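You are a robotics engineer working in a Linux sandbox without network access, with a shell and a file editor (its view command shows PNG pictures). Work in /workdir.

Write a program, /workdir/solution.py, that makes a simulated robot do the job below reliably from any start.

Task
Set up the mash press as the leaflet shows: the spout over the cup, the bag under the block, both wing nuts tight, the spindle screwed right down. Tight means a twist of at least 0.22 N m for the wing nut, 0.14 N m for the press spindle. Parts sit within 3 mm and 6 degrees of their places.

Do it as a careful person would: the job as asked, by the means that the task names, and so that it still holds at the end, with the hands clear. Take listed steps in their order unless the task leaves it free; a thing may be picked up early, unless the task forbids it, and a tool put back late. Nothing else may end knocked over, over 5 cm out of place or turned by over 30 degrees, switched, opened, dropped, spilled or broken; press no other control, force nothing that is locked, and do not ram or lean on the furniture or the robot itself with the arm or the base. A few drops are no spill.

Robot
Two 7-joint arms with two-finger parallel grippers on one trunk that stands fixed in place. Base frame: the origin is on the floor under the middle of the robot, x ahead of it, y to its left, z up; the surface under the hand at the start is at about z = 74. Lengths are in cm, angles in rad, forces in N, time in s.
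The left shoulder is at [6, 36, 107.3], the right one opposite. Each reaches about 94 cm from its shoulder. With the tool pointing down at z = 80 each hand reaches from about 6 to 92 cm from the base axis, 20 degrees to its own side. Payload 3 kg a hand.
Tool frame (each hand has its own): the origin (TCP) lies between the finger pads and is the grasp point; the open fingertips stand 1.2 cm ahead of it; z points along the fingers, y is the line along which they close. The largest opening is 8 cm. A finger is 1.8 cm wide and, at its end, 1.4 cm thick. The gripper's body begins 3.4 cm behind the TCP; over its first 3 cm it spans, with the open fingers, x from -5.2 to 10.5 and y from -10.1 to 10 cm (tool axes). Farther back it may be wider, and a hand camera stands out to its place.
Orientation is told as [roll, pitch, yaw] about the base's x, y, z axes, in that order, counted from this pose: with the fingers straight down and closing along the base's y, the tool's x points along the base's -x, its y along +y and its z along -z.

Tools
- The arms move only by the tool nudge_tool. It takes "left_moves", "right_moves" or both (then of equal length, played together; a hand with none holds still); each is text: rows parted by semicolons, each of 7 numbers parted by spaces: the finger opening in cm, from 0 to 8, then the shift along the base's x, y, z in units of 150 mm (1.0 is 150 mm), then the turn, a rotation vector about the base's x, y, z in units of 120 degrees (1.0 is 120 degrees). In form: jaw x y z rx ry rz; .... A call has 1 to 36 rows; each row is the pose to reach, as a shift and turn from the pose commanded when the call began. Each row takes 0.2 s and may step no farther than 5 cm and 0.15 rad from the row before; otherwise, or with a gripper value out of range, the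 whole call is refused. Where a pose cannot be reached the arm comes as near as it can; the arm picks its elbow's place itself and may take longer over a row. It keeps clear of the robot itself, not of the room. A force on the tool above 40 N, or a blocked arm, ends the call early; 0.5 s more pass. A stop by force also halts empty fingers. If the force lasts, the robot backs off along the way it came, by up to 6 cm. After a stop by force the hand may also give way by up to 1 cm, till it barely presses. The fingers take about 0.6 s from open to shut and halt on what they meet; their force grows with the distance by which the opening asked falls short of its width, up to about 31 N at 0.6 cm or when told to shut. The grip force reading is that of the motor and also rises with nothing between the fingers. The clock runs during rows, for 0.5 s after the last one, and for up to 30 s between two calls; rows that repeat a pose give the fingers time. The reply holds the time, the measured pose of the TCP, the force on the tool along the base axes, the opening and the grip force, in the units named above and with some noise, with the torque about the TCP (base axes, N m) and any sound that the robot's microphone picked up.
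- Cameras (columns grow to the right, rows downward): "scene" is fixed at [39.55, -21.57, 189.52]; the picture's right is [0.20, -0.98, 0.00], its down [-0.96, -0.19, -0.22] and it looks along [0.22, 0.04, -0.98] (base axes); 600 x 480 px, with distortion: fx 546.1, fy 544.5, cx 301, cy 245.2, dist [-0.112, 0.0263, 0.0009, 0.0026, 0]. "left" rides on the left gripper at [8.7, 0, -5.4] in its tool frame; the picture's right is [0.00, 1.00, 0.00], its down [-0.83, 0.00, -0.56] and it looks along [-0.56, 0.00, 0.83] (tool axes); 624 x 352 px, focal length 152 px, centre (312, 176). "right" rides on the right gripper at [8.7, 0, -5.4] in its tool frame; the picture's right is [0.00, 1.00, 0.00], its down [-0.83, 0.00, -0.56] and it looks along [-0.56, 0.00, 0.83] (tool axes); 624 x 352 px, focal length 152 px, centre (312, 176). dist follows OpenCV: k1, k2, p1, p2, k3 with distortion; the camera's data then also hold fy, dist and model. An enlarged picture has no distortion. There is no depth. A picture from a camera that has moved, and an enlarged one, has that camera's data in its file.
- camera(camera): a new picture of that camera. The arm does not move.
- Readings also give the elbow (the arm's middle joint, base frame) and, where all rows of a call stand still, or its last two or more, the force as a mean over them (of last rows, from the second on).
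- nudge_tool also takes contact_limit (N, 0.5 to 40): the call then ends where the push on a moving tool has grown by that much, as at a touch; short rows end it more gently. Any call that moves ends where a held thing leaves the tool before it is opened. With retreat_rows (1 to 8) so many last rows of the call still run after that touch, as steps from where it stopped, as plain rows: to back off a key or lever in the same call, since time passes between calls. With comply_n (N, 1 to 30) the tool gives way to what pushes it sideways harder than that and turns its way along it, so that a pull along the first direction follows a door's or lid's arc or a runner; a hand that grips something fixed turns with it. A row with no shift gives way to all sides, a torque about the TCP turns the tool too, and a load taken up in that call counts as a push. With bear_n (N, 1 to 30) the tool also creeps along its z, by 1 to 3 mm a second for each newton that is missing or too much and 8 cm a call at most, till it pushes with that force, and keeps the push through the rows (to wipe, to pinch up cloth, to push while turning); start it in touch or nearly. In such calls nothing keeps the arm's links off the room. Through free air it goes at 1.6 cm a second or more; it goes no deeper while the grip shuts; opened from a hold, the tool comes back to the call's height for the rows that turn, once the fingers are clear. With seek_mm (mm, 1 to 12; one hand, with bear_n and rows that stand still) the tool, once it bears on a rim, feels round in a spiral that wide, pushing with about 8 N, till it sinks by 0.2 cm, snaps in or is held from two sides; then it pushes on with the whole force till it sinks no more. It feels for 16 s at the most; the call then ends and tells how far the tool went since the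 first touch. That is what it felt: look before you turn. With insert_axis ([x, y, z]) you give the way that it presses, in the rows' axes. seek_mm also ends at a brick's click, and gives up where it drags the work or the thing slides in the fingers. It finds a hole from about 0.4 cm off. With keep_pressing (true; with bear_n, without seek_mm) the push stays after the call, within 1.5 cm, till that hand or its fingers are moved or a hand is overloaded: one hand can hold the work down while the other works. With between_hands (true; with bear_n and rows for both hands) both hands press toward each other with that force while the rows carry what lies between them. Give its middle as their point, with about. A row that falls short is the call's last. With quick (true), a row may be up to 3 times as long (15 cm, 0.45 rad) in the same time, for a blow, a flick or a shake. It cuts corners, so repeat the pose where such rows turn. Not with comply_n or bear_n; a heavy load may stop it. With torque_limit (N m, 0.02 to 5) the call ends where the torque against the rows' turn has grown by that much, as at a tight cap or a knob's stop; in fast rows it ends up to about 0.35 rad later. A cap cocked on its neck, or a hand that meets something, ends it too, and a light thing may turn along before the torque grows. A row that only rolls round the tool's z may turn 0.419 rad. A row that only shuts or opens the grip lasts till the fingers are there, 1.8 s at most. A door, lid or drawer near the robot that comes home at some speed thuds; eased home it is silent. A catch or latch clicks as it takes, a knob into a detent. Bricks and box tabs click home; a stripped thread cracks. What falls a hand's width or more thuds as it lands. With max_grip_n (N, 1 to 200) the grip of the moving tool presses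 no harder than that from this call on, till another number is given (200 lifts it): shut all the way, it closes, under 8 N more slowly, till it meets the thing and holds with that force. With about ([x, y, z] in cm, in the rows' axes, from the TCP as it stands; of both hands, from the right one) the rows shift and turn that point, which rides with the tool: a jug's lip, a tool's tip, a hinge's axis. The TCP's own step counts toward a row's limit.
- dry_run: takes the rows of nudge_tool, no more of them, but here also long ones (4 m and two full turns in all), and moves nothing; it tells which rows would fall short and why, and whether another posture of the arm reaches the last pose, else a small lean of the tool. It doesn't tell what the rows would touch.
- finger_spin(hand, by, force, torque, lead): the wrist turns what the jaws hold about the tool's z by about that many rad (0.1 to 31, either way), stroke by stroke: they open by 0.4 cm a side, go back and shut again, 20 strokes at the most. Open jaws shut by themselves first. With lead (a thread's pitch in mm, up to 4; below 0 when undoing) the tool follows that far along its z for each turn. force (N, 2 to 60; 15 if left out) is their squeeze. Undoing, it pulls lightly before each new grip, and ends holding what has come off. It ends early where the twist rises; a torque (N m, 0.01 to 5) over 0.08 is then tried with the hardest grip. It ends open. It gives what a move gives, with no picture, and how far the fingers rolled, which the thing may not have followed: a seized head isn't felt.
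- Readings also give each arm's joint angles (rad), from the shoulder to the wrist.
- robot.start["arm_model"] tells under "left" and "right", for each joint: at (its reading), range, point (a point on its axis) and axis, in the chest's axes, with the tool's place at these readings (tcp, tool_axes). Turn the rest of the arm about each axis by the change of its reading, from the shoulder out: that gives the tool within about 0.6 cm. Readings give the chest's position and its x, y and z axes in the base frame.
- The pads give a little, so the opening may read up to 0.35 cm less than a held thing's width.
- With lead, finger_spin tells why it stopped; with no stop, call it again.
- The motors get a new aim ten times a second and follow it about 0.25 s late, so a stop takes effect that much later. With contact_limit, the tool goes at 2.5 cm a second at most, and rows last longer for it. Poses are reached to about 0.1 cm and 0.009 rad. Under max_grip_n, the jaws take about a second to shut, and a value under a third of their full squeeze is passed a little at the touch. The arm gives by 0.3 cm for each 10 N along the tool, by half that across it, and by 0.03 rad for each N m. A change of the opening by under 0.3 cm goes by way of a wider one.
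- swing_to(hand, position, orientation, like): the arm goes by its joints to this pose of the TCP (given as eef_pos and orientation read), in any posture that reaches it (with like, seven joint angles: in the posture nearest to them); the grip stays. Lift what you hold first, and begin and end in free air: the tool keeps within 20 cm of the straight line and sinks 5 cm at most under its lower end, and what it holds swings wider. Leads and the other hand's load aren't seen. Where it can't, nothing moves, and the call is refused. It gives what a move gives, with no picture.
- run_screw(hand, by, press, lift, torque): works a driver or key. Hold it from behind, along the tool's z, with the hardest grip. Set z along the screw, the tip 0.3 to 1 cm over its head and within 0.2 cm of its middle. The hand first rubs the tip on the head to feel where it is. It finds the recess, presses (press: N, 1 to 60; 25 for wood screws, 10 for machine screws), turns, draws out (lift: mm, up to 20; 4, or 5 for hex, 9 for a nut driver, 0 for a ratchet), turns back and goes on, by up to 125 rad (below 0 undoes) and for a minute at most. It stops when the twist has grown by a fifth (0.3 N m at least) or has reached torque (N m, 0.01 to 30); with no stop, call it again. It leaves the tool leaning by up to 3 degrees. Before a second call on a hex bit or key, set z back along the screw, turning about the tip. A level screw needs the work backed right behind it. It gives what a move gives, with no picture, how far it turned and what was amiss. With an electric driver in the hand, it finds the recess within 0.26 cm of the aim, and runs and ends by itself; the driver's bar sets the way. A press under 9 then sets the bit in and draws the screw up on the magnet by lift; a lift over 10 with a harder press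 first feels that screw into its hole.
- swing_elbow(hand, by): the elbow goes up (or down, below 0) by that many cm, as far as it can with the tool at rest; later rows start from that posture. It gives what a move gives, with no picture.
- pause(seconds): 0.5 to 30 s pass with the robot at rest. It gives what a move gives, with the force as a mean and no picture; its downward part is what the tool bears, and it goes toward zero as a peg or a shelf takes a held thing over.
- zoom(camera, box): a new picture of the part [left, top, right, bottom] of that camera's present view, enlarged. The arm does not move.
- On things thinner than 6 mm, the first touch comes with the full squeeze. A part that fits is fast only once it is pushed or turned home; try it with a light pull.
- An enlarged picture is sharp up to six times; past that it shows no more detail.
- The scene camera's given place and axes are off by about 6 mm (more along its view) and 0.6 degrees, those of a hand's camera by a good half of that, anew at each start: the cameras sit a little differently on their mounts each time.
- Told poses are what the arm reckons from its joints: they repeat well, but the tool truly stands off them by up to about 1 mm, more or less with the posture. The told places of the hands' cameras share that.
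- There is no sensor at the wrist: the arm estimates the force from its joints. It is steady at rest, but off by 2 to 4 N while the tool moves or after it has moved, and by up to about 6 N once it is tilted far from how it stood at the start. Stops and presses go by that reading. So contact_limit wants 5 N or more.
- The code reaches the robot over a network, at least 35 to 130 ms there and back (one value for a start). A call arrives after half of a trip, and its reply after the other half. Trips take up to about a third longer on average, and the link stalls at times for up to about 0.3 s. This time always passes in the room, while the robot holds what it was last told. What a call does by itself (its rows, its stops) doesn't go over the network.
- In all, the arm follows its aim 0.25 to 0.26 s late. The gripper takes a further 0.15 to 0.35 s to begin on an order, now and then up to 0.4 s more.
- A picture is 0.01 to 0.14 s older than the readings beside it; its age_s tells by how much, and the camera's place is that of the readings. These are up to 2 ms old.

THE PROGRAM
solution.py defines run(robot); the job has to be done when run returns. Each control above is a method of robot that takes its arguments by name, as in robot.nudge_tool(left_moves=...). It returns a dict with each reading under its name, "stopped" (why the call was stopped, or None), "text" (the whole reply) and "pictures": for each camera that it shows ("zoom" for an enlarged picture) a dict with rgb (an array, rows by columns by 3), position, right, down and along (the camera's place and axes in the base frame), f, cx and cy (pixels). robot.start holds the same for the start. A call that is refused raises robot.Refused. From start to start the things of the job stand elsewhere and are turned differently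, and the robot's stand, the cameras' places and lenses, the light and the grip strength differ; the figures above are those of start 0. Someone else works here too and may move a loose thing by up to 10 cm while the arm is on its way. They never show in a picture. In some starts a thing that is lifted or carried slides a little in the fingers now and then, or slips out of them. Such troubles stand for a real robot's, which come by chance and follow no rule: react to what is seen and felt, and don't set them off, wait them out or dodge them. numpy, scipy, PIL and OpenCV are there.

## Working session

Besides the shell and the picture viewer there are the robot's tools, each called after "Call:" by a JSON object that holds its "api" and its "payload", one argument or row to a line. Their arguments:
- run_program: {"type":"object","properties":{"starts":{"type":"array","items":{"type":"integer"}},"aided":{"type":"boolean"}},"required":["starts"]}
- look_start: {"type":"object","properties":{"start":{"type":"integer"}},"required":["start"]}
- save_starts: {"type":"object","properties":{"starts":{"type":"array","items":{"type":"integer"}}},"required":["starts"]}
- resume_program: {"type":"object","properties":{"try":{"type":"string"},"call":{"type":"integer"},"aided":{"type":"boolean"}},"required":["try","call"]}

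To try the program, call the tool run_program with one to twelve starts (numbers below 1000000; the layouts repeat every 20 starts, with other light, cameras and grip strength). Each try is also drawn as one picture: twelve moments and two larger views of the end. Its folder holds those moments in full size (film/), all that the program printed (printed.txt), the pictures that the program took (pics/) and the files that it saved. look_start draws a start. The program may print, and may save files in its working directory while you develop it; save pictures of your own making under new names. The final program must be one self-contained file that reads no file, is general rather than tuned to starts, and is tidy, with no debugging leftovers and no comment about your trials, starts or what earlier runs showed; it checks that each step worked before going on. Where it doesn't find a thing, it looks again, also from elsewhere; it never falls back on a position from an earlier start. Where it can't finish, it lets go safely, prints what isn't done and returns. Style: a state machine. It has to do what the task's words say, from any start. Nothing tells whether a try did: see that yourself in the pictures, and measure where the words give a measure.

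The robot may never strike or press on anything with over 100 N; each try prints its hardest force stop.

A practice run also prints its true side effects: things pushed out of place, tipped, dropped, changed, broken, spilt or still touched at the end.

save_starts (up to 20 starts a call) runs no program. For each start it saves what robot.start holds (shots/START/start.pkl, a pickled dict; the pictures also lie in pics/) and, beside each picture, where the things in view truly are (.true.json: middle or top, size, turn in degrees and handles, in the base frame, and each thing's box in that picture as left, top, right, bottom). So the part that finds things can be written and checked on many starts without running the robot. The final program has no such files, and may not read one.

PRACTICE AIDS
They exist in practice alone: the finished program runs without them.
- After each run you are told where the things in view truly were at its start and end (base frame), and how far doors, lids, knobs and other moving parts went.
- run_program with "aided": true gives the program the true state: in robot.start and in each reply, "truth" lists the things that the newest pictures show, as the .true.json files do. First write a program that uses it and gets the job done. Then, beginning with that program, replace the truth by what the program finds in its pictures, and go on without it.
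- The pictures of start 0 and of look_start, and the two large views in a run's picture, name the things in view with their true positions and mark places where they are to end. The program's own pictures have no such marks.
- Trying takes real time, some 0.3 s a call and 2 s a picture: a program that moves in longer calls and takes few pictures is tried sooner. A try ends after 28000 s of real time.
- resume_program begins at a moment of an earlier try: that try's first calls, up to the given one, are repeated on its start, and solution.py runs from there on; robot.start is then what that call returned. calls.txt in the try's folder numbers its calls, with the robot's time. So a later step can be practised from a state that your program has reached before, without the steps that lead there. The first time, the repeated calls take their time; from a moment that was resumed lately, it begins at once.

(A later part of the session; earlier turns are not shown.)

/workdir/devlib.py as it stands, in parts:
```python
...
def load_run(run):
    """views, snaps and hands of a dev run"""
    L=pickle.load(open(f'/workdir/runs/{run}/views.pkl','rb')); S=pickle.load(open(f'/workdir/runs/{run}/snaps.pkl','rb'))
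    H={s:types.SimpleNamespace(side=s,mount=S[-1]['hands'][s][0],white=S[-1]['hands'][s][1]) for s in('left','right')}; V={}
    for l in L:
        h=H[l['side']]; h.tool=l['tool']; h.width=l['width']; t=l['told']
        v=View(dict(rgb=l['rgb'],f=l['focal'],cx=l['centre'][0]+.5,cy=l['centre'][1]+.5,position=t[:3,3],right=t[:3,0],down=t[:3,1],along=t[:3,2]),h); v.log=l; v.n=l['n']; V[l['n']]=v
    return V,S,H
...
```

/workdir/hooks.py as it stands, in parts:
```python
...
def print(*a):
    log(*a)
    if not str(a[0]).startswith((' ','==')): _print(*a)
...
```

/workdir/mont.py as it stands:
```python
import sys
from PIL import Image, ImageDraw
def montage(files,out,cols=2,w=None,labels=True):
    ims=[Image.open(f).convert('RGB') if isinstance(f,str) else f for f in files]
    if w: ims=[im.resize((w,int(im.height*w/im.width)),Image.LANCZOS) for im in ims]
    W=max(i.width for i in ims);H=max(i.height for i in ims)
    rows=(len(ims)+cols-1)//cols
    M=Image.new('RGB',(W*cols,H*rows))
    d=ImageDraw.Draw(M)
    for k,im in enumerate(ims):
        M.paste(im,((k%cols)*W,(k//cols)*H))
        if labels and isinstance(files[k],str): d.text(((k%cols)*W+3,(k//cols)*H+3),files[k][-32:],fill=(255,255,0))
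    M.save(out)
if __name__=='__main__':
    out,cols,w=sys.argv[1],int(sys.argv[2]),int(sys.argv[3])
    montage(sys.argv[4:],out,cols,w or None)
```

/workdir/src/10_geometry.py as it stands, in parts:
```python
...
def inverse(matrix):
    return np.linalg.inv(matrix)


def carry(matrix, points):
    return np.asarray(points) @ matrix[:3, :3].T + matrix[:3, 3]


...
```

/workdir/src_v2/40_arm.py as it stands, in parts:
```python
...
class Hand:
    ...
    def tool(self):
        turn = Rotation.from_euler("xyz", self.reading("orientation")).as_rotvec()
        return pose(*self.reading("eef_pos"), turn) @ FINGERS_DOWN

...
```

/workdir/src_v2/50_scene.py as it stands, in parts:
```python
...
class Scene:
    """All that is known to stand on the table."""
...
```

```bash
cd /workdir; cat devlib.py; cat t_hunt.py; cat t_plan.py; cat ed.py; cat summ.py; cat sec.sh; cat finals2.py; ls runs | tail -40
```

```text
import pickle,glob,time,sys,os,types
from PIL import Image, ImageDraw
from mont import montage
for f in sorted(glob.glob('/workdir/src/*.py')): exec(compile(open(f).read(),f,'exec'))
np.set_printoptions(precision=2,suppress=True,linewidth=170)
STARTS=list(range(20))
def true_pose(t):
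    n=t['name']; x,y,z=t['centre']; a=np.radians(t['yaw'])
    if n=='drip cup': return 'cup',yawed(0,x,y,z-1.8)
    if n=='perforated barrel': return 'barrel',yawed(0,x,y,z-3.3)
    if n=='cassava mash bag': return 'bag',yawed(a,x,y,z-2.6)
    if n=='pressing block': return 'block',yawed(0,x,y,z-1.8)
    if n=='cross beam': return 'beam',yawed(a-PI/2,x,y,z-1.4)
    if n=='wing nut': return 'nut',yawed(a,x,y,z-1.2)
    if n=='drip pan': return 'pan',yawed(a+PI/2,x,y,z-1.0)@pose(1.7)
    if n=='press spindle': return 'spindle',yawed(a,x,y,z)@pose(turn=(np.radians(t['tilt']),0,0))@pose(z=-5)
    return n,yawed(a,x,y,z)
def load(run):
    L=pickle.load(open(f'/workdir/runs/{run}/log.pkl','rb'))
    H={s:types.SimpleNamespace(side=s,mount=np.eye(4),white=None) for s in('left','right')}; V=[];T={}
    for l in L:
        h=H[l['hand']]; h.tool=l['tool']; h.width=l['width']; v=View(l,h); v.log=l; V.append(v)
        for t in l.get('truth') or []: T[t['name'],tuple(t['centre'])]=true_pose(t)
    return H,V,list(T.values())
def draw(v,items,scale=1):
    im=Image.fromarray(v.rgb.astype(np.uint8)); im=im.resize((int(im.width*scale),int(im.height*scale)),Image.BICUBIC); d=ImageDraw.Draw(im)
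    for kind,P,*rest in items:
        t=Trace(v,KINDS[kind] if isinstance(kind,str) else kind,P,rest[0] if rest else ())
        for u,w in (t.pixels+.5)*scale: d.rectangle((u-.5,w-.5,u+.5,w+.5),fill=(0,255,0))
    return im
def vec(P): return np.r_[P[:3,3],np.degrees(Rotation.from_matrix(P[:3,:3]).as_rotvec())]
def loadc(k):
    H,V,T=load(f'020_start{k}')
    for h in H.values(): h.white=table_grey([v for v in V if v.hand is h])
    P,H['left'].mount,H['right'].mount=pickle.load(open(f'/workdir/tmp/cal{k}.pkl','rb'))
    return H,V,T,P
def crop(v,items,c,r,size=460):
    m=v.project(np.array(c,float)); rp=r*v.scale(np.array(c,float)); s=size/(2*rp)
    return draw(v,items,s).crop(tuple(int(x*s) for x in (*(m-rp),*(m+rp))))
def fake_link(k=0):
    st=pickle.load(open(f'/workdir/shots/{k}/start.pkl','rb'))
    return Link(types.SimpleNamespace(start=st))
def load_run(run):
    """views, snaps and hands of a dev run"""
    L=pickle.load(open(f'/workdir/runs/{run}/views.pkl','rb')); S=pickle.load(open(f'/workdir/runs/{run}/snaps.pkl','rb'))
    H={s:types.SimpleNamespace(side=s,mount=S[-1]['hands'][s][0],white=S[-1]['hands'][s][1]) for s in('left','right')}; V={}
    for l in L:
        h=H[l['side']]; h.tool=l['tool']; h.width=l['width']; t=l['told']
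        v=View(dict(rgb=l['rgb'],f=l['focal'],cx=l['centre'][0]+.5,cy=l['centre'][1]+.5,position=t[:3,3],right=t[:3,0],down=t[:3,1],along=t[:3,2]),h); v.log=l; v.n=l['n']; V[l['n']]=v
    return V,S,H
def scene_at(S,n,which=0):
    s=[s for s in S if s['n']==n][which]; sc=Scene()
    for t,d in zip(sc.things,s['things']): vars(t).update(d)
    return sc,s
def stack(ims,cols=1):
    w=max(i.width for i in ims); h=max(i.height for i in ims); o=Image.new('RGB',(w*cols,h*-(-len(ims)//cols)))
    for k,i in enumerate(ims): o.paste(i,(k%cols*w,k//cols*h))
    return o
from devlib import *
import sys
cases=[('037_start12',1,(56,62),55),('037_start12',1,(56,86),55),('037_start9',1,(62,70),61),('037_start9',1,(62,92),61),('038_start12',3,(144,150),142),('038_start12',3,(144,172),142),('038_start12',3,(246,256),246),('038_start17',7,(277,284),275),('038_start17',7,(277,306),275),('038_start19',5,(172,177),170)]
if len(sys.argv)>1: cases=[cases[int(a)] for a in sys.argv[1:]]
NAMES={'cup':'drip cup','pan':'drip pan','barrel':'perforated barrel','bag':'cassava mash bag','block':'pressing block','beam':'cross beam','nut':'wing nut','spindle':'press spindle'}
ims=[]
for run,k,(a,b),n in cases:
    V,S,H=load_run(run); sc,s=scene_at(S,n); part=sc.parts[k]; views=[V[m] for m in V if a<=m<=b]; scr=sc.solids(part)
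    t=time.time(); R=sorted(hunt(views,part.kind,scr),key=lambda r:-r[0])
    print(run,part.name,len(views),f'{time.time()-t:.0f}s',[(t['centre'],t['yaw'],t['tilt']) for v in views[-1:] for t in v.log['truth'] or [] if t['name']==NAMES[part.name]], 'rest',[round(m,2) for m,p in search(views,part.kind,scr)])
    for m,p in R[:3]: print('   ',round(m,2),carry(p,part.kind.skin).mean(0),round(np.degrees(tilt_of(p))))
    if R:
        p=R[0][1]; c=carry(p,part.kind.skin).mean(0)
        ims+=[crop(v,[(part.kind,p,scr)],c,part.kind.size*.8+1,300) for v in nearest_views(views,c,(),2)]
stack(ims,4).save('tmp/v.png')
from devlib import *
link=fake_link(); hands=[Hand(link,'right'),Hand(link,'left')]
def world(k):
    S=Scene()
    for t,p in zip(S.things,pickle.load(open(f'tmp/world{k}.pkl','rb'))): t.place=p
    if S.things[2].place is None: S.things[2].place=S.press.place@pose(18,-62)
    for t in S.parts[2:3]+S.parts[5:6]: pass
    return S
def desc(S,t,p):
    P=Planner(S,t); e,g=P.room(p.hand,p.grasp,p.hold.gripper); e2,g2=P.room(p.hand,p.release,p.hold.gripper)
    return f"{t.name}:{p.hand.side[0]}{'' if p.seats else '*'} c{p.cost:.1f} h{t.kind.holds.index(p.hold)} lean{lean_of(p.grasp):.1f} e{e:.2f} g{g:.1f} -> "+('' if p.seats else f"({p.release[0]:.0f},{p.release[1]:.0f})")+f" yaw{p.release[3]:.1f} lean{lean_of(p.release):.1f} e{e2:.2f} g{g2:.1f}"
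if __name__=='__main__':
  for k in eval(sys.argv[1]):
    S=world(k); print('layout',k)
    for t in S.parts:
        for n in range(4):
            t0=time.time(); p=Planner(S,t).plan(hands)
            if p is None: print('   ',t.name,'NO PLAN',vec(t.place),f'{time.time()-t0:.0f}s'); break
            if len(sys.argv)>2 or p.cost>1.2 or time.time()-t0>8: print('   ',vec(t.place)[:2].round(),desc(S,t,p),f'{time.time()-t0:.0f}s',flush=True)
            t.place=tool_pose(p.release)@p.held
            if p.seats: break
        t.place=S.press.place@t.seat
def sub(f,a,b,n=1):
    f='/workdir/src/'+f; s=open(f).read(); assert s.count(a)==n,(f,a,s.count(a)); open(f,'w').write(s.replace(a,b))
import sys,re,glob,pickle,numpy as np
for d in sorted(sum([glob.glob(f'/workdir/runs/{a}*') for a in sys.argv[1:]],[])):
    try: L=open(d+'/log.txt').read().split('\n')
    except Exception: continue
    out=[];st=None;prev=None;miss={};plans=[];errs=[]
    for i,l in enumerate(L):
        if l.startswith('=='):
            w=l.split(); prev=st; st=(w[1],w[2]); at=w[-2]
            if st==prev and st[0]=='SEAT': miss[st[1]]=miss.get(st[1],0)+1
        elif l and not l.startswith(' '): out.append(f'[{at}] '+l)
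        elif 'slid' in l:
            s=float(re.search(r'slid (\S+)',l)[1])
            if s>0.25: out.append(f"[{at}] {st[1]} slid {s} "+l[l.index('change'):].replace('  ',' '))
        elif l.startswith('   belief') and st[0] in('APPROACH','INSPECT'):
            b=float(l.split()[1])
            if .2<b<.45: out.append(f'[{at}] {st} belief {b}')
        elif l.startswith('   plan'): w=l.split(); plans.append(f"{st[1][:2]}{w[1][0].upper()}{w[3]}{'' if 'seats True' in l else '>'}")
        elif 'leant' in l or 'above 40' in l or 'blocked' in l: out.append(f'[{at}] '+l[-150:])
        elif 'STOP' in l or 'stopped in' in l:
            if st[0] not in('SEAT','SCREW','SET_DOWN') and 'left the tool' not in l: out.append(f'[{at}] {st} stop '+l[l.index('stopped'):][:90])
    print(d.split('/')[-1],' '.join(plans),'| misses',miss); [print('    ',o) for o in out]
#!/bin/bash
# sec.sh run "START regex" "END regex"
awk -v a="$2" -v b="$3" '$0~a&&!d{p=1} p&&$0~b&&n>0{p=0;d=1} p{print;n++}' /workdir/runs/$1/log.txt | sed -E 's/stopped in row ([0-9]+) \((right|left) hand\): (.{28}).*/STOP r\1 \3/' | cut -c1-${4:-170}
import sys,glob,pickle,numpy as np
np.set_printoptions(precision=1,suppress=True,sign='+')
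for d in sorted(sum([glob.glob(f'/workdir/runs/{a}*') for a in sys.argv[1:]],[])):
    try: L=pickle.load(open(d+'/views.pkl','rb'))
    except Exception: continue
    H={}
    for l in L:
        for t in l['truth'] or []:
            h=H.setdefault(t['name'].split()[-1],[]); c=np.array(t['centre'])
            if not h or (h[-1]!=c).any(): h.append(c)
    if H['beam'][-1][2]<91: continue
    o=H['beam'][-1][:2]
    f=lambda n,lo,hi:' '.join(str(c[:2]-o+0.0) for c in H[n] if lo<c[2]<hi and np.hypot(*(c[:2]-o))<1.5)
    print(d.split('/')[-1],'barrel',f('barrel',82,82.4),'| bag held',f('bag',88,99),'in',f('bag',81.8,82.3),'| block',f('block',86.2,86.6))
025_start0
026_start0
027_start0
028_start0
029_start0
030_start0
030_start1
031_start1
032_start1
033_start1
034_start1
035_start1
036_start14
036_start4
036_start6
036_start7
037_start10
037_start12
037_start13
037_start16
037_start17
037_start18
037_start19
037_start2
037_start3
037_start5
037_start8
037_start9
038_start12
038_start14
038_start17
038_start18
038_start19
038_start7
038_start8
038_start9
039_start9
040_start9
041_start9
042_start9
```

```bash
cd /workdir; python3 finals2.py 030 036 037 038; for r in 037_start10 037_start13 038_start7 038_start18; do echo $r; ./sec.sh $r "== SEAT bag" "== INSPECT bag" 200; done
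```

```text
030_start0 barrel [+0.1 +0.1] | bag held [+0.2 +0. ] in [+0.1 +0.1] | block [+0.  +0.1]
030_start1 barrel [+0.1 +0.1] [+0. +0.] | bag held [+0.1 +0.2] in [-0.2 +0.2] | block [-0.1 +0. ]
036_start14 barrel [+0. +0.] [+0.  -0.1] | bag held [-0.1 +0. ] in [+0.2 -0.1] | block [+0.  -0.2]
036_start4 barrel [+0.1 +0. ] | bag held [+0. +0.] in [+0. +0.] | block [+0.1 +0.2]
036_start6 barrel [+0. +0.] [+0.1 +0. ] [+0.1 -0.1] | bag held [+0.1 +0.1] in [+0.1 +0. ] [+0.1 -0.1] | block [+0.2 -0.1]
037_start10 barrel [+0.  +0.1] | bag held [+0.1 +0.2] in [+0.  +0.2] | block [+0.  +0.1]
037_start13 barrel [+0. +0.] | bag held [+0.1 +0. ] in [-0.1 -0.1] | block [+0. +0.]
037_start17 barrel [+0.  +0.1] | bag held [+0.1 +0.2] in [+0. +0.] | block [+0.1 +0.2]
037_start18 barrel [+0.  -0.1] | bag held [-0.1 +0. ] in [+0.1 +0.1] | block [+0. +0.]
037_start19 barrel [+0. +0.] | bag held [+0.1 +0. ] in [+0.  +0.1] [+0.1 +0.1] | block [+0.  +0.1]
037_start3 barrel [+0. +0.] | bag held [-0.1 +0. ] in [+0.1 +0.1] | block [-0.1 +0. ]
037_start5 barrel [+0.1 +0. ] | bag held [+0.2 +0. ] in [+0.2 +0.1] | block [+0.2 +0.1]
037_start8 barrel [+0.1 +0.1] | bag held [+0.2 +0.2] in [+0.3 +0.2] | block [+0.1 +0. ]
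038_start14 barrel [+0.  -0.1] | bag held [-0.1 +0. ] in [+0.1 +0. ] | block [+0.1 -0.1]
038_start17 barrel [+0.  +0.1] [+0.1 +0.1] | bag held [+0.1 +0.1] in [+0.1 +0.3] | block [+0.2 +0.1]
038_start18 barrel [+0. +0.] | bag held [+0. +0.] in [+0.1 +0.1] | block [+0.  +0.1]
038_start7 barrel [+0.1 +0. ] | bag held [+0.1 +0.1] in [+0.3 +0.3] | block [+0.  -0.1]
038_start8 barrel [+0.1 +0. ] | bag held [+0.1 +0.1] in [+0.2 +0.2] | block [+0.1 +0. ]
038_start9 barrel [+0.  +0.1] | bag held [+0.1 +0.1] in [+0.  +0.2] | block [+0.1 +0.1]
037_start10
== SEAT bag @110 t=267
   held [ 72.05 -13.91  90.6 ] tilt 0.2 | true [72.2, -13.8, 90.6] yaw -28.0 tilt 0 err [-0.15 -0.11  0.  ] slid 0.05 change [ 0.02  0.04  0.01  0.15 -0.12 -0.  ] 
   own  [ 72.06 -13.84  90.52] tilt 1.3 | true [72.2, -13.8, 90.6] yaw -28.0 tilt 0 err [-0.14 -0.04 -0.08]
   #112 t=269 r n2 p=[72.02, -13.64, 91.49] o=[0.002, 0.002, 1.18] F=[-0.2, -2.0, -2.3] Tz=0.11 w=5.67 el=128 q5=-0.2 
   #113 t=271 r n5 p=[72.06, -13.74, 90.58] o=[0.002, 0.002, 1.18] F=[0.7, -1.2, -1.9] Tz=0.12 w=5.67 el=127 q5=-0.3 
   #114 t=275 r n15 p=[72.05, -13.73, 87.22] o=[0.002, 0.002, 1.18] F=[1.0, -0.4, -3.7] Tz=0.14 w=5.67 el=126 q5=-0.3 
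   #115 t=276 r n1 p=[72.05, -13.73, 87.25] o=[0.002, 0.002, 1.18] F=[1.1, -0.5, -2.5] Tz=0.07 w=7.56 el=126 q5=-0.3 
   #116 t=278 r n3 p=[72.04, -13.75, 88.73] o=[0.002, 0.002, 1.18] F=[1.1, -1.3, -2.6] Tz=-0.02 w=7.56 el=127 q5=-0.3 
   guide [ 72.03 -13.82  78.81   0.36  -0.1    0.  ]
037_start13
== SEAT bag @126 t=315
   held [ 72.29 -14.02  90.58] tilt 0.3 | true [72.3, -14.0, 90.6] yaw -38.0 tilt 0 err [-0.01 -0.02 -0.02] slid 0.25 change [ 0.02 -0.13 -0.06  0.26 -1.02  1.13] 
   own  [ 72.21 -14.11  90.4 ] tilt 1.5 | true [72.3, -14.0, 90.6] yaw -38.0 tilt 0 err [-0.09 -0.11 -0.2 ]
   #128 t=317 r n2 p=[72.09, -14.08, 91.56] o=[0.002, -0.004, 0.85] F=[-0.7, -1.7, 0.3] Tz=0.1 w=5.64 el=128 q5=-0.2 
   #129 t=319 r n5 p=[71.97, -14.03, 90.57] o=[0.002, -0.004, 0.85] F=[-1.5, -0.5, 0.1] Tz=0.23 w=5.64 el=128 q5=-0.2 
   #130 t=323 r n15 p=[72.02, -14.05, 87.18] o=[0.0, 0.003, 0.85] F=[0.4, 0.1, 0.0] Tz=0.17 w=5.64 el=126 q5=-0.2 
   #131 t=324 r n1 p=[72.03, -14.06, 87.2] o=[0.0, 0.003, 0.85] F=[0.5, 0.4, 1.2] Tz=0.07 w=7.64 el=126 q5=-0.2 
   #132 t=326 r n3 p=[72.01, -14.08, 88.72] o=[0.0, 0.002, 0.85] F=[0.0, 1.3, 1.5] Tz=-0.05 w=7.64 el=127 q5=-0.2 
   guide [ 72.15 -14.04  78.84   0.32   0.06  -0.  ]
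038_start7
== SEAT bag @136 t=346
   held [ 71.93 -14.04  90.6 ] tilt 0.2 | true [72.1, -13.9, 90.6] yaw 39.0 tilt 0 err [-0.17 -0.14 -0.  ] slid 0.10 change [ 0.06  0.02 -0.03 -0.34  0.22  0.01] 
   own  [ 72.03 -13.94  90.46] tilt 1.2 | true [72.1, -13.9, 90.6] yaw 39.0 tilt 0 err [-0.07 -0.04 -0.14]
   #138 t=347 r n2 p=[72.11, -13.77, 91.54] o=[-0.002, -0.002, 1.239] F=[-0.9, -1.1, -2.0] Tz=0.04 w=5.64 el=127 q5=-0.3 
   #139 t=349 r n5 p=[72.22, -13.84, 90.61] o=[-0.002, -0.002, 1.239] F=[0.4, -0.5, -2.1] Tz=-0.06 w=5.64 el=127 q5=-0.3 
   #140 t=352 r n15 p=[72.15, -13.84, 87.2] o=[-0.002, -0.002, 1.239] F=[0.1, -0.3, -0.9] Tz=0.0 w=5.64 el=126 q5=-0.4 
   #141 t=353 r n1 p=[72.15, -13.83, 87.22] o=[-0.002, -0.002, 1.239] F=[0.5, -0.8, 0.3] Tz=-0.02 w=7.63 el=126 q5=-0.4 
   #142 t=355 r n3 p=[72.14, -13.82, 88.69] o=[-0.002, -0.002, 1.239] F=[0.0, 0.6, -0.1] Tz=0.1 w=7.63 el=126 q5=-0.3 
   guide [ 72.07 -13.92  78.89   0.56  -0.12   0.  ]
038_start18
== SEAT bag @124 t=302
   held [ 71.98 -14.2   90.61] tilt 0.2 | true [72.1, -14.0, 90.6] yaw -141.0 tilt 0 err [-0.12 -0.2   0.01] slid 0.08 change [-0.01 -0.06  0.04 -0.19  0.07  0.  ] 
   own  [ 71.99 -14.14  90.45] tilt 1.9 | true [72.1, -14.0, 90.6] yaw -141.0 tilt 0 err [-0.11 -0.14 -0.15]
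   #126 t=304 r n2 p=[72.17, -13.86, 91.47] o=[0.0, 0.003, 0.852] F=[1.3, 0.6, -1.4] Tz=-0.09 w=5.7 el=127 q5=-0.3 
   #127 t=305 r n5 p=[72.07, -13.8, 90.55] o=[-0.004, -0.003, 0.85] F=[1.0, 0.0, -1.1] Tz=-0.2 w=5.7 el=127 q5=-0.3 
   #128 t=309 r n15 p=[72.11, -13.89, 87.22] o=[-0.004, -0.003, 0.852] F=[2.2, -2.2, -1.4] Tz=-0.1 w=5.7 el=126 q5=-0.3 
   #129 t=310 r n1 p=[72.12, -13.89, 87.23] o=[-0.004, -0.003, 0.852] F=[1.0, -2.6, 0.7] Tz=-0.18 w=7.6 el=126 q5=-0.3 
   #130 t=311 r n3 p=[72.13, -13.9, 88.72] o=[-0.004, -0.003, 0.85] F=[1.6, -0.8, -0.8] Tz=-0.26 w=7.6 el=126 q5=-0.3 
   guide [ 72.02 -14.01  78.82   0.22  -0.08   0.  ]
```

```bash
cd /workdir; cat > t_held.py <<'EOF'
from devlib import *
NAMES={'cup':'drip cup','pan':'drip pan','barrel':'perforated barrel','bag':'cassava mash bag','block':'pressing block','beam':'cross beam','nut':'wing nut','spindle':'press spindle'}
MID={'cup':(0,0,1.8),'pan':(-1.7,0,1),'barrel':(0,0,3.3),'bag':(0,0,2.6),'block':(0,0,1.8),'beam':(0,0,1.4),'nut':(0,0,1.2),'spindle':(0,0,5)}
R={}
for d in sorted(sum([glob.glob(f'/workdir/runs/{a}*') for a in sys.argv[1:]],[])):
    try: V,S,H=load_run(d.split('/')[-1])
    except Exception as e: continue
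    names=[p.name for p in Scene().parts]
    for a,b,c in zip(S,S[1:],S[2:]):
        if (a['state'],b['state'],c['state'])==('GRIP','CARRY','SEAT'):
            n=names[a['part']]; vs=[V[m] for m in V if m>c['n'] and V[m].hand.side=='right']
            if not vs: continue
            v=vs[0]; m=np.array(MID[n],float); est=carry(v.tool@b['step']['held'],m); T=[np.array(t['centre']) for t in v.log['truth'] if t['name']==NAMES[n]]
            if not T: continue
            t=min(T,key=lambda t:np.linalg.norm(t-est)); t=carry(inverse(v.tool),t)
            e0=carry(a['step']['held'],m)-t; e1=carry(b['step']['held'],m)-t
            if abs(e1[2])<.2: R.setdefault(n,[]).append(np.r_[e0,e1])
for n,r in R.items():
    r=np.array(r); print(n,len(r),'planned',r[:,:3].mean(0),'sd',r[:,:3].std(0),' refined',r[:,3:].mean(0),'sd',r[:,3:].std(0))
print(np.array(R['bag']))
EOF
timeout 500 python3 -u t_held.py 036 037 038
```

```text
cup 21 planned [-0.01  0.    0.  ] sd [0.06 0.06 0.05]  refined [-0.03  0.    0.  ] sd [0.06 0.06 0.05]
pan 19 planned [-0.   -0.01 -0.02] sd [0.11 0.05 0.07]  refined [ 0.01 -0.04 -0.02] sd [0.15 0.16 0.07]
barrel 19 planned [ 0.07  0.02 -0.  ] sd [0.08 0.04 0.04]  refined [ 0.08  0.03 -0.  ] sd [0.07 0.05 0.04]
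bag 17 planned [ 0.07  0.03 -0.01] sd [0.06 0.04 0.05]  refined [ 0.11  0.03 -0.01] sd [0.11 0.07 0.05]
block 16 planned [0.03 0.03 0.01] sd [0.05 0.06 0.05]  refined [-0.03  0.03  0.03] sd [0.08 0.08 0.06]
beam 16 planned [-0.01  0.02  0.02] sd [0.08 0.05 0.03]  refined [0.01 0.03 0.02] sd [0.07 0.08 0.03]
nut 34 planned [0.01 0.04 0.  ] sd [0.05 0.05 0.05]  refined [-0.06  0.04  0.  ] sd [0.09 0.07 0.05]
spindle 16 planned [-0.01  0.04 -0.02] sd [0.07 0.07 0.06]  refined [0.1  0.05 0.08] sd [0.06 0.07 0.07]
[[ 0.12  0.06 -0.05  0.12  0.16 -0.05]
 [ 0.03 -0.02 -0.07 -0.06 -0.02 -0.07]
 [ 0.02  0.02  0.01 -0.14  0.07  0.01]
 [ 0.06  0.12  0.    0.15  0.09  0.  ]
 [ 0.12  0.07  0.02  0.02 -0.    0.02]
 [ 0.01  0.07  0.04 -0.05  0.07  0.04]
 [ 0.01  0.08  0.02  0.13 -0.04  0.02]
 [-0.08 -0.   -0.11  0.13  0.11 -0.11]
 [ 0.16  0.01 -0.01  0.21 -0.07 -0.01]
 [ 0.15  0.03  0.02  0.24  0.06  0.02]
 [ 0.1   0.01  0.08  0.09  0.14  0.08]
 [ 0.03  0.05  0.01  0.2   0.02  0.01]
 [ 0.07 -0.02 -0.01  0.24 -0.04 -0.01]
 [ 0.12 -0.02  0.    0.12 -0.05  0.  ]
 [ 0.07  0.06 -0.    0.18  0.11 -0.  ]
 [ 0.07 -0.01 -0.06  0.19 -0.   -0.06]
 [ 0.07  0.03 -0.07  0.15 -0.06 -0.07]]
```

```bash
cd /workdir; for r in 039_start9 040_start9 041_start9 042_start9; do echo $r; cut -c1-260 runs/$r/printed.txt | head -30; done; ./sec.sh 038_start9 "== SEAT nut" "== SCREW" 200; ./sec.sh 038_start9 "== SEAT spindle" "== SCREW" 200
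```

```text
039_start9
goal [ 66.9  -11.22  93.5    0.79   0.    -0.  ]
(0, 0) touch [ 0.08  0.    0.75  0.   -0.    0.  ] True
   up [66.92, -11.2, 96.21] [-0.002, 0.005, 0.789] F [-0.5, 0.2, -0.1] T [-0.21, -0.13, -0.21] 1.8  [([67.1, -26.8, 93.2], 169.0, 0), ([67.0, -11.2, 95.9], -135.0, 0)]
(0.2, 0) touch [0.08 0.01 0.75 0.   0.   0.  ] True
   up [67.09, -11.2, 96.24] [0.002, -0.002, 0.789] F [-0.8, -1.0, -1.0] T [0.04, -0.18, -0.22] 1.8  [([67.1, -26.8, 93.2], 169.0, 0), ([67.2, -11.1, 95.9], -135.0, 0)]
(0, -0.3) touch [ 0.1  -0.3   1.58 -0.    0.   -0.  ] True
   seek [ 0.06  0.    0.75 -0.    0.   -0.  ] 3.6 stopped in row 3 (right hand): it sank and bears again, or is held from two sides; the commanded pose is now the measured one ["right joints allow a turn about the tool's z of: [2.618, -3.665]", 'the right tool
   up [66.97, -11.24, 96.24] [-0.002, -0.005, 0.787] F [-1.2, -0.3, -1.8] T [-0.11, -0.16, -0.3] 1.8  [([67.1, -26.8, 93.2], 169.0, 0), ([67.1, -11.2, 95.9], -135.0, 0)]
(-0.25, 0.25) touch [-0.23  0.28  1.6  -0.   -0.   -0.  ] True
   seek [ 0.07 -0.02  0.76 -0.    0.    0.  ] 5.9 stopped in row 3 (right hand): it sank and bears again, or is held from two sides; the commanded pose is now the measured one ["right joints allow a turn about the tool's z of: [2.618, -3.665]", 'the right tool
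   up [66.94, -11.22, 96.27] [0.002, -0.002, 0.786] F [-1.6, -0.5, -0.9] T [-0.02, -0.26, -0.22] 1.8  [([67.1, -26.8, 93.2], 169.0, 0), ([67.0, -11.2, 95.9], -134.0, 0)]
(0.1, 0.1) touch [ 0.09  0.09  1.48 -0.    0.    0.  ] True
   seek [ 0.07  0.    0.79 -0.   -0.    0.  ] 3.3 stopped in row 3 (right hand): it sank and bears again, or is held from two sides; the commanded pose is now the measured one ["right joints allow a turn about the tool's z of: [2.618, -3.665]", 'the right tool
   up [66.97, -11.2, 96.29] [0.0, 0.004, 0.785] F [-2.4, 0.9, -1.3] T [-0.2, -0.29, -0.13] 1.8  [([67.1, -26.8, 93.2], 169.0, 0), ([67.0, -11.2, 95.9], -134.0, 0)]
(0.45, 0) touch [ 0.45  0.04  1.62 -0.    0.01 -0.  ] True
   seek [ 0.09  0.01  0.79 -0.    0.   -0.  ] 5.0 stopped in row 3 (right hand): it sank and bears again, or is held from two sides; the commanded pose is now the measured one ["right joints allow a turn about the tool's z of: [2.618, -3.665]", 'the right tool
   up [66.99, -11.22, 96.29] [-0.002, -0.002, 0.786] F [-1.6, -1.0, -1.4] T [-0.01, -0.17, -0.21] 1.8  [([67.1, -26.8, 93.2], 169.0, 0), ([67.0, -11.2, 95.9], -134.0, 0)]
040_start9
goal [ 66.99 -18.98  97.48   2.21   0.52   0.39] spindle
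(0.3, 0) touch [ 0.23  0.03  4.4   0.   -0.    0.01] True
   seek [ 0.    0.07  1.3   0.01 -0.   -0.02] 4.9  it sank and bears again, or is held from two sides; the commanded pos 4.86
   up [67.02, -18.91, 103.66] [-0.023, -0.634, 2.234] F [-3.6, -1.4, -2.5] T [0.19, -0.29, -0.69] 4.84  [([67.0, -18.9, 99.3], -145.0, 0)]
(0, -0.35) touch [ 0.03 -0.39  4.66 -0.   -0.   -0.  ] True
   seek [ 0.02  0.03  1.33  0.01  0.02 -0.  ] 6.9  it sank and bears again, or is held from two sides; the commanded pos 4.84
   up [67.06, -18.98, 103.63] [-0.024, -0.663, 2.229] F [-4.6, -1.2, -0.7] T [0.05, -0.44, -0.68] 4.84  [([67.1, -19.0, 99.3], -147.0, 0)]
(-0.4, 0.4) touch [-0.29  0.35  4.32  0.   -0.   -0.01] True
   seek [-0.05  0.16  1.33  0.    0.01 -0.01] 4.3  it sank and bears again, or is held from two sides; the commanded pos 4.84
   up [66.94, -18.83, 103.66] [-0.014, -0.651, 2.224] F [-3.8, -1.5, -1.7] T [0.14, -0.28, -0.68] 4.84  [([67.0, -18.9, 99.3], -147.0, 0)]
(0, 0.2) touch [-0.06  0.15  1.35 -0.   -0.    0.  ] True
   up [67.03, -18.79, 103.62] [0.005, -0.644, 2.211] F [-3.2, -1.6, -2.2] T [0.28, -0.09, -0.47] 4.84  [([67.1, -18.9, 99.3], -147.0, 0)]
(0, 0) touch [-0.04  0.12  1.34  0.    0.    0.  ] True
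   up [67.02, -18.93, 103.62] [-0.005, -0.644, 2.219] F [-2.9, -1.2, -0.9] T [-0.02, -0.13, -0.43] 4.84  [([67.1, -19.0, 99.2], -148.0, 0)]
041_start9
goal [ 66.98 -18.92  91.6    1.57   0.     0.  ] beam
(0.3, 0) touch [0.29 0.02 3.63 0.01 0.01 0.  ] True
   seek [ 0.7  -0.18  2.63  0.02  0.06 -0.  ] 7.2  it sank and bears again, or is held from two sides; the commanded pos 3.54
   up [67.64, -19.1, 96.8] [-0.005, -0.054, 1.594] F [-0.7, -0.5, -2.7] T [-0.11, -0.01, -0.3] 3.54  [([67.7, -19.1, 96.6], 85.0, 7)]
(0, -0.35) touch [ 0.03 -0.3   3.61  0.   -0.   -0.  ] True
   seek [-0.63  0.14  2.56  0.02 -0.11 -0.01] 19.0  it sank and bears again, or is held from two sides; the commanded pos 3.54
   up [66.22, -18.74, 94.43] [0.007, 0.129, 1.579] F [-1.8, -2.6, -2.7] T [0.04, -0.06, 0.07] 3.54 stopped in row 7 (right hand): [([66.2, -18.8, 94.2], 84.0, 8)]
(-0.4, 0.4) touch [-0.39  0.53  3.59  0.    0.01 -0.01] True
   seek [-0.6   0.11  2.6   0.02 -0.11 -0.01] 8.3  it sank and bears again, or is held from two sides; the commanded pos 3.54
   up [66.27, -18.63, 95.06] [0.007, 0.126, 1.581] F [7.9, 8.7, -32.4] T [-0.79, -0.28, -0.93] 3.54  [([66.3, -18.7, 94.8], 84.0, 12)]
(0, 0.2) touch [0.08 0.07 0.77 0.   0.   0.  ] True
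   seek [ 0.05  0.07  0.27 -0.05 -0.    0.01] 12.8  it sank and bears again, or is held from two sides; the commanded pos 3.56
   up [67.04, -18.82, 96.76] [0.005, 0.0, 1.522] F [-1.6, -0.4, -1.4] T [-0.09, -0.22, -0.2] 3.56  [([67.0, -18.9, 96.3], 90.0, 0)]
(0, 0) touch [ 0.02  0.05  3.86  0.   -0.    0.  ] True
   seek [ 0.   -0.01  0.26 -0.06 -0.04 -0.  ] 5.8  it sank and bears again, or is held from two sides; the commanded pos 3.54
   up [67.05, -18.96, 96.74] [-0.009, 0.037, 1.51] F [-0.3, -0.4, -1.6] T [-0.06, -0.02, -0.28] 3.54  [([67.0, -19.0, 96.3], 90.0, 0)]
042_start9
goal [ 66.98 -18.87  88.37   0.98  -0.12   0.08] block
(0.3, 0) touch [ 0.41  0.   -0.   -0.   -0.   -0.  ] False
   up [67.31, -18.92, 90.8] [-0.005, 0.152, 0.976] F [-2.3, -1.0, -1.0] T [0.02, -0.15, -0.23] 2.71  [([67.3, -19.0, 89.0], -148.0, 5)]
(0, -0.35) touch [ 0.07 -0.21  0.32 -0.    0.   -0.  ] True
Traceback (most recent call last):
  File "solution.py", line 21, in run
    print('   seek',(h.stance-goal),round(r['time']-t,1),r['stopped'][30:100],h.width)
                                                         ~~~~~~~~~~~~^^^^^^^^
TypeError: 'NoneType' object is not subscriptable
== SEAT nut @184 t=418
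   held [ 67.18 -26.66  97.34] tilt 0.3 | true [67.1, -26.7, 97.4] yaw -146.0 tilt 0 err [ 0.08  0.04 -0.06] slid 0.21 change [-0.18 -0.02  0.09 -0.02  1.44  0.08] 
   own  [ 67.12 -26.71  97.37] tilt 1.2 | true [67.1, -26.7, 97.4] yaw -146.0 tilt 0 err [ 0.02 -0.01 -0.03]
   #187 t=419 r n2 p=[66.92, -26.73, 96.67] o=[-0.002, -0.014, 0.593] F=[-1.7, 0.6, -0.6] Tz=0.08 w=1.8 el=135 q5=-0.0 
   #188 t=421 r n5 p=[66.91, -26.81, 95.79] o=[-0.009, -0.019, 0.593] F=[-1.3, 0.7, 0.6] Tz=0.09 w=1.8 el=135 q5=-0.0 
   #189 t=423 r n9 p=[66.95, -26.82, 94.23] o=[-0.009, -0.019, 0.593] F=[-1.9, -1.1, 2.6] Tz=0.12 w=1.8 el=134 q5=-0.0 STOP r9 the force on the tool change
   #190 t=424 r n1 p=[66.95, -26.82, 94.22] o=[-0.009, -0.019, 0.593] F=[-2.5, -1.1, 2.3] Tz=0.11 w=3.81 el=134 q5=-0.0 
   #191 t=426 r n3 p=[66.98, -26.81, 95.72] o=[-0.009, -0.019, 0.593] F=[-0.4, 0.8, -0.7] Tz=-0.24 w=3.81 el=135 q5=-0.0 
== INSPECT nut @191 t=426
   #192 t=428 r n10 p=[67.05, -26.73, 99.42] o=[-0.002, -0.003, 1.248] F=[-0.7, -0.7, 1.1] Tz=-0.01 w=3.81 el=135 q5=-0.0 
   #194 t=432 r n16 p=[67.09, -26.73, 99.48] o=[-0.004, 0.0, -0.349] F=[-0.7, 0.0, -0.4] Tz=-0.04 w=3.81 el=135 q5=0.0 
   seen [ 67.06 -26.79  93.89] tilt 0.7 | true [67.1, -26.8, 93.9] yaw -146.0 tilt 0 err [-0.04  0.01 -0.01] off seat [ 0.01 -0.03  0.69  0.14  0.72 34.  ]
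   belief 0.60 edge 0.75 colour 0.73 spill 0.20 views [193, 195]
== SEAT spindle @426 t=830
   #427 elbow [28.11, -39.89, 130.98] q5=0.3 None
   held [ 67.03 -18.96 100.17] tilt 0.1 | true [67.0, -19.0, 100.2] yaw -146.0 tilt 0 err [ 0.03  0.04 -0.03] slid 0.16 change [ 0.01  0.13 -0.08 -0.05 -0.04 -0.02] 
   own  [ 67.14 -19.16 100.15] tilt 2.4 | true [67.0, -19.0, 100.2] yaw -146.0 tilt 0 err [ 0.14 -0.16 -0.05]
   #430 t=833 r n2 p=[66.82, -18.69, 103.72] o=[0.0, -0.602, 2.159] F=[-4.1, -1.2, -1.2] Tz=-0.33 w=4.86 el=131 q5=0.3 
   #431 t=835 r n5 p=[66.83, -18.75, 102.74] o=[0.0, -0.604, 2.159] F=[-3.2, -1.6, 0.3] Tz=-0.2 w=4.86 el=131 q5=0.3 
   #432 t=839 r n19 p=[66.99, -18.91, 98.7] o=[0.0, -0.604, 2.159] F=[-4.9, -2.7, 0.6] Tz=-0.56 w=4.86 el=130 q5=0.2 STOP r19 the force on the tool change
   #433 t=840 r n1 p=[66.99, -18.91, 98.7] o=[0.0, -0.604, 2.157] F=[-5.2, -2.3, 0.5] Tz=-0.53 w=6.75 el=130 q5=0.2 
   #434 t=842 r n3 p=[66.96, -18.9, 100.18] o=[-0.002, -0.602, 2.159] F=[-3.0, -0.8, 0.5] Tz=-0.39 w=6.75 el=131 q5=0.3 
   guide [ 67.07 -19.08  89.96  -0.04  -0.32  -0.01]
== INSPECT spindle @434 t=842
   #435 t=845 r n14 p=[67.09, -19.09, 106.39] o=[-0.002, -0.002, 1.37] F=[-1.1, -0.4, 0.6] Tz=-0.07 w=6.75 el=136 q5=-0.1 
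   #437 t=849 r n16 p=[67.08, -19.08, 106.38] o=[0.003, 0.002, -0.229] F=[-0.6, -1.3, 0.2] Tz=-0.23 w=6.75 el=136 q5=-0.1 
   seen [ 66.94 -18.93  94.14] tilt 1.1 | true [67.0, -19.0, 94.4] yaw -147.0 tilt 0 err [-0.06  0.07 -0.26] off seat [-0.1   0.24  0.94  1.05 -0.3  -0.03]
   belief 0.55 edge 0.44 colour 0.71 spill 0.02 views [436, 438]
```

```bash
cd /workdir; for r in runs/036* runs/037* runs/038*; do [ -f $r/log.txt ] && grep -B0 -A1 "left the tool" $r/log.txt | sed -E 's/o=\[[^]]*\] //; s/stopped in row ([0-9]+) \((right|left) hand\): (.{28}).*/STOP r\1/' | cut -c1-120 | sed "s|^|$(basename $r) |" | grep -v -- '--$'; done; grep -h -B2 "slipped" runs/03[678]*/log.txt | grep '#' | sed -E 's/o=\[[^]]*\] //' | awk '{print $1,$11,$12,$13,$14,$15,$16}' | head -50
```

```text
036_start14    #160 t=345 r n14 p=[59.05, -20.85, 90.49] F=[2.5, -0.2, -1.3] Tz=0.02 w=0.0 el=136 q5=-0.1 STOP r8
036_start14    #161 t=346 r n1 p=[58.93, -20.96, 90.56] F=[1.6, 0.1, -0.2] Tz=-0.01 w=5.38 el=136 q5=-0.1 
036_start14    #387 t=733 r n24 p=[82.7, -35.11, 104.08] F=[2.6, 1.2, 0.6] Tz=-0.06 w=0.0 el=130 q5=-0.5 STOP r11
036_start14    #388 t=734 r n1 p=[82.67, -35.16, 104.09] F=[2.2, 0.1, 1.4] Tz=-0.02 w=6.76 el=130 q5=-0.5 
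036_start7    #66 t=175 r n33 p=[72.05, -13.9, 93.17] F=[0.3, 1.0, -2.0] Tz=0.08 w=0.0 el=129 q5=0.2 STOP r31
036_start7    #67 t=177 r n1 p=[72.04, -13.92, 93.35] F=[0.0, -0.2, 0.4] Tz=-0.14 w=6.7 el=129 q5=0.2 
037_start12    #56 t=139 r n22 p=[67.49, -4.46, 99.97] F=[0.7, -1.4, 0.2] Tz=0.02 w=1.09 el=131 q5=-0.2 STOP r14
037_start12    #57 t=141 r n1 p=[67.38, -4.24, 100.04] F=[1.3, -2.7, -0.1] Tz=-0.1 w=6.7 el=131 q5=-0.2 
037_start17    #91 t=200 r n14 p=[73.21, 0.06, 97.75] F=[-1.5, -1.5, 1.6] Tz=-0.25 w=3.93 el=123 q5=-0.3 STOP r7
037_start17    #92 t=202 r n1 p=[73.15, 0.05, 97.41] F=[-2.0, 0.0, 2.9] Tz=0.01 w=7.54 el=123 q5=-0.3 
037_start18    #57 t=143 r n30 p=[67.97, -2.47, 100.12] F=[1.3, -2.1, -0.7] Tz=-0.09 w=1.12 el=130 q5=0.1 STOP r20
037_start18    #58 t=144 r n1 p=[67.85, -2.34, 100.12] F=[0.5, -0.8, -0.8] Tz=-0.03 w=6.71 el=130 q5=0.1 
037_start18    #86 t=211 r n36 p=[53.85, 11.78, 80.61] F=[0.5, -0.8, 0.7] Tz=-0.34 w=0.0 el=124 q5=-0.3 STOP r3
037_start18    #87 t=212 r n1 p=[53.84, 11.68, 80.33] F=[0.8, -1.3, 0.2] Tz=-0.25 w=6.66 el=124 q5=-0.3 
037_start18    #416 t=824 r n23 p=[57.57, -39.75, 90.49] F=[2.3, -0.8, 3.3] Tz=-0.21 w=0.0 el=133 q5=0.2 STOP r7
037_start18    #417 t=825 r n1 p=[57.64, -39.9, 90.32] F=[1.4, -0.9, -0.1] Tz=-0.3 w=6.8 el=133 q5=0.2 
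037_start19    #125 t=285 r n16 p=[76.13, -38.58, 99.31] F=[-0.4, 1.2, 0.4] Tz=-0.23 w=0.0 el=130 q5=-0.2 STOP r8
037_start19    #126 t=287 r n1 p=[76.13, -38.78, 99.15] F=[-0.9, 0.7, -0.6] Tz=-0.13 w=4.52 el=130 q5=-0.2 
037_start19    #264 t=570 r n15 p=[55.2, -46.24, 84.05] F=[-0.6, 0.1, 0.4] Tz=-0.17 w=0.0 el=135 q5=0.1 STOP r13
037_start19    #265 t=571 r n1 p=[55.23, -46.23, 84.01] F=[-0.1, 1.2, 0.0] Tz=-0.26 w=5.78 el=135 q5=0.1 
037_start9    #62 t=152 r n21 p=[67.06, -19.07, 96.44] F=[0.0, 0.0, -1.6] Tz=0.02 w=1.08 el=134 q5=-0.0 STOP r18
037_start9    #63 t=154 r n1 p=[67.02, -18.95, 96.65] F=[-0.6, 1.0, 1.4] Tz=-0.05 w=6.71 el=134 q5=-0.0 
038_start12    #65 t=161 r n25 p=[53.49, -10.97, 82.24] F=[0.8, -2.2, -0.5] Tz=0.04 w=0.0 el=133 q5=-0.3 STOP r14
038_start12    #66 t=162 r n1 p=[53.43, -10.85, 82.26] F=[0.4, -1.5, 0.1] Tz=0.04 w=1.49 el=133 q5=-0.3 
038_start12    #143 t=336 r n23 p=[63.02, -8.59, 87.53] F=[-1.4, -1.5, -2.4] Tz=0.04 w=5.15 el=130 q5=-0.4 STOP r17
038_start12 bag: could not carry it over
038_start12    #244 t=528 r n15 p=[72.09, -14.38, 87.52] F=[-0.4, -0.5, 0.2] Tz=-0.07 w=5.68 el=124 q5=-0.2 STOP r14
038_start12    #245 t=529 r n1 p=[72.08, -14.37, 87.52] F=[-0.4, -2.6, -1.2] Tz=-0.06 w=7.56 el=124 q5=-0.2 
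038_start17    #90 t=209 r n25 p=[58.2, -9.71, 92.09] F=[-0.9, 0.0, 2.7] Tz=0.08 w=4.03 el=135 q5=-0.1 STOP r17
038_start17    #91 t=210 r n1 p=[58.17, -9.58, 92.1] F=[-0.1, -1.1, -0.4] Tz=-0.02 w=7.62 el=135 q5=-0.1 
038_start17    #154 t=337 r n17 p=[64.94, -38.9, 82.57] F=[-1.3, -2.4, 0.3] Tz=0.0 w=0.0 el=131 q5=-0.2 STOP r8
038_start17    #155 t=338 r n1 p=[64.92, -38.78, 82.54] F=[-0.3, -1.5, 1.5] Tz=0.03 w=3.8 el=131 q5=-0.2 
038_start17    #276 t=548 r n36 p=[47.78, -32.29, 78.88] F=[0.3, 0.0, -0.5] Tz=-0.01 w=0.0 el=135 q5=-0.3 STOP r16
038_start17    #277 t=550 r n1 p=[47.77, -32.34, 78.86] F=[0.2, -1.2, -1.1] Tz=0.03 w=3.8 el=135 q5=-0.3 
038_start18    #92 t=220 l n26 p=[69.39, 13.64, 81.73] F=[-0.4, -0.7, -0.7] Tz=0.03 w=4.16 el=124 q5=-0.4 STOP r15
038_start18    #93 t=221 l n1 p=[69.43, 13.59, 81.73] F=[-0.5, -0.9, 0.2] Tz=0.08 w=7.56 el=124 q5=-0.4 
038_start18    #283 t=590 r n32 p=[66.21, -6.34, 94.98] F=[1.1, -0.8, 0.4] Tz=-0.38 w=0.0 el=131 q5=-0.0 STOP r29
038_start18    #284 t=591 r n1 p=[66.2, -6.32, 94.93] F=[0.4, -1.3, -1.2] Tz=-0.35 w=3.79 el=131 q5=-0.0 
038_start19    #171 t=377 r n30 p=[64.82, -19.02, 90.45] F=[-0.4, 0.7, 1.3] Tz=-0.01 w=0.0 el=133 q5=-0.2 STOP r25
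038_start19    #172 t=379 r n1 p=[64.75, -19.02, 90.43] F=[0.1, 0.8, 0.7] Tz=-0.02 w=5.44 el=133 q5=-0.2 
#160 Tz=0.02 w=0.0 el=136 q5=-0.1 stopped in
#161 Tz=-0.01 w=5.38 el=136 q5=-0.1  
#387 Tz=-0.06 w=0.0 el=130 q5=-0.5 stopped in
#388 Tz=-0.02 w=6.76 el=130 q5=-0.5  
#66 Tz=0.08 w=0.0 el=129 q5=0.2 stopped in
#67 Tz=-0.14 w=6.7 el=129 q5=0.2  
#56 Tz=0.02 w=1.09 el=131 q5=-0.2 stopped in
#57 Tz=-0.1 w=6.7 el=131 q5=-0.2  
#91 Tz=-0.25 w=3.93 el=123 q5=-0.3 stopped in
#92 Tz=0.01 w=7.54 el=123 q5=-0.3  
#57 Tz=-0.09 w=1.12 el=130 q5=0.1 stopped in
#58 Tz=-0.03 w=6.71 el=130 q5=0.1  
#86 Tz=-0.34 w=0.0 el=124 q5=-0.3 stopped in
#87 Tz=-0.25 w=6.66 el=124 q5=-0.3  
#416 Tz=-0.21 w=0.0 el=133 q5=0.2 stopped in
#417 Tz=-0.3 w=6.8 el=133 q5=0.2  
#125 Tz=-0.23 w=0.0 el=130 q5=-0.2 stopped in
#126 Tz=-0.13 w=4.52 el=130 q5=-0.2  
#264 Tz=-0.17 w=0.0 el=135 q5=0.1 stopped in
#265 Tz=-0.26 w=5.78 el=135 q5=0.1  
#62 Tz=0.02 w=1.08 el=134 q5=-0.0 stopped in
#63 Tz=-0.05 w=6.71 el=134 q5=-0.0  
#65 Tz=0.04 w=0.0 el=133 q5=-0.3 stopped in
#66 Tz=0.04 w=1.49 el=133 q5=-0.3  
#144 Tz=0.02 w=0.0 el=123 q5=-0.5  
#145 Tz=-0.11 w=7.62 el=123 q5=-0.5  
#90 Tz=0.08 w=4.03 el=135 q5=-0.1 stopped in
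#91 Tz=-0.02 w=7.62 el=135 q5=-0.1  
#154 Tz=0.0 w=0.0 el=131 q5=-0.2 stopped in
#155 Tz=0.03 w=3.8 el=131 q5=-0.2  
#276 Tz=-0.01 w=0.0 el=135 q5=-0.3 stopped in
#277 Tz=0.03 w=3.8 el=135 q5=-0.3  
#92 Tz=0.03 w=4.16 el=124 q5=-0.4 stopped in
#93 Tz=0.08 w=7.56 el=124 q5=-0.4  
#283 Tz=-0.38 w=0.0 el=131 q5=-0.0 stopped in
#284 Tz=-0.35 w=3.79 el=131 q5=-0.0  
#74 Tz=-0.05 w=0.0 el=132 q5=0.0  
#75 Tz=-0.12 w=1.5 el=132 q5=0.0  
#171 Tz=-0.01 w=0.0 el=133 q5=-0.2 stopped in
#172 Tz=-0.02 w=5.44 el=133 q5=-0.2  
```

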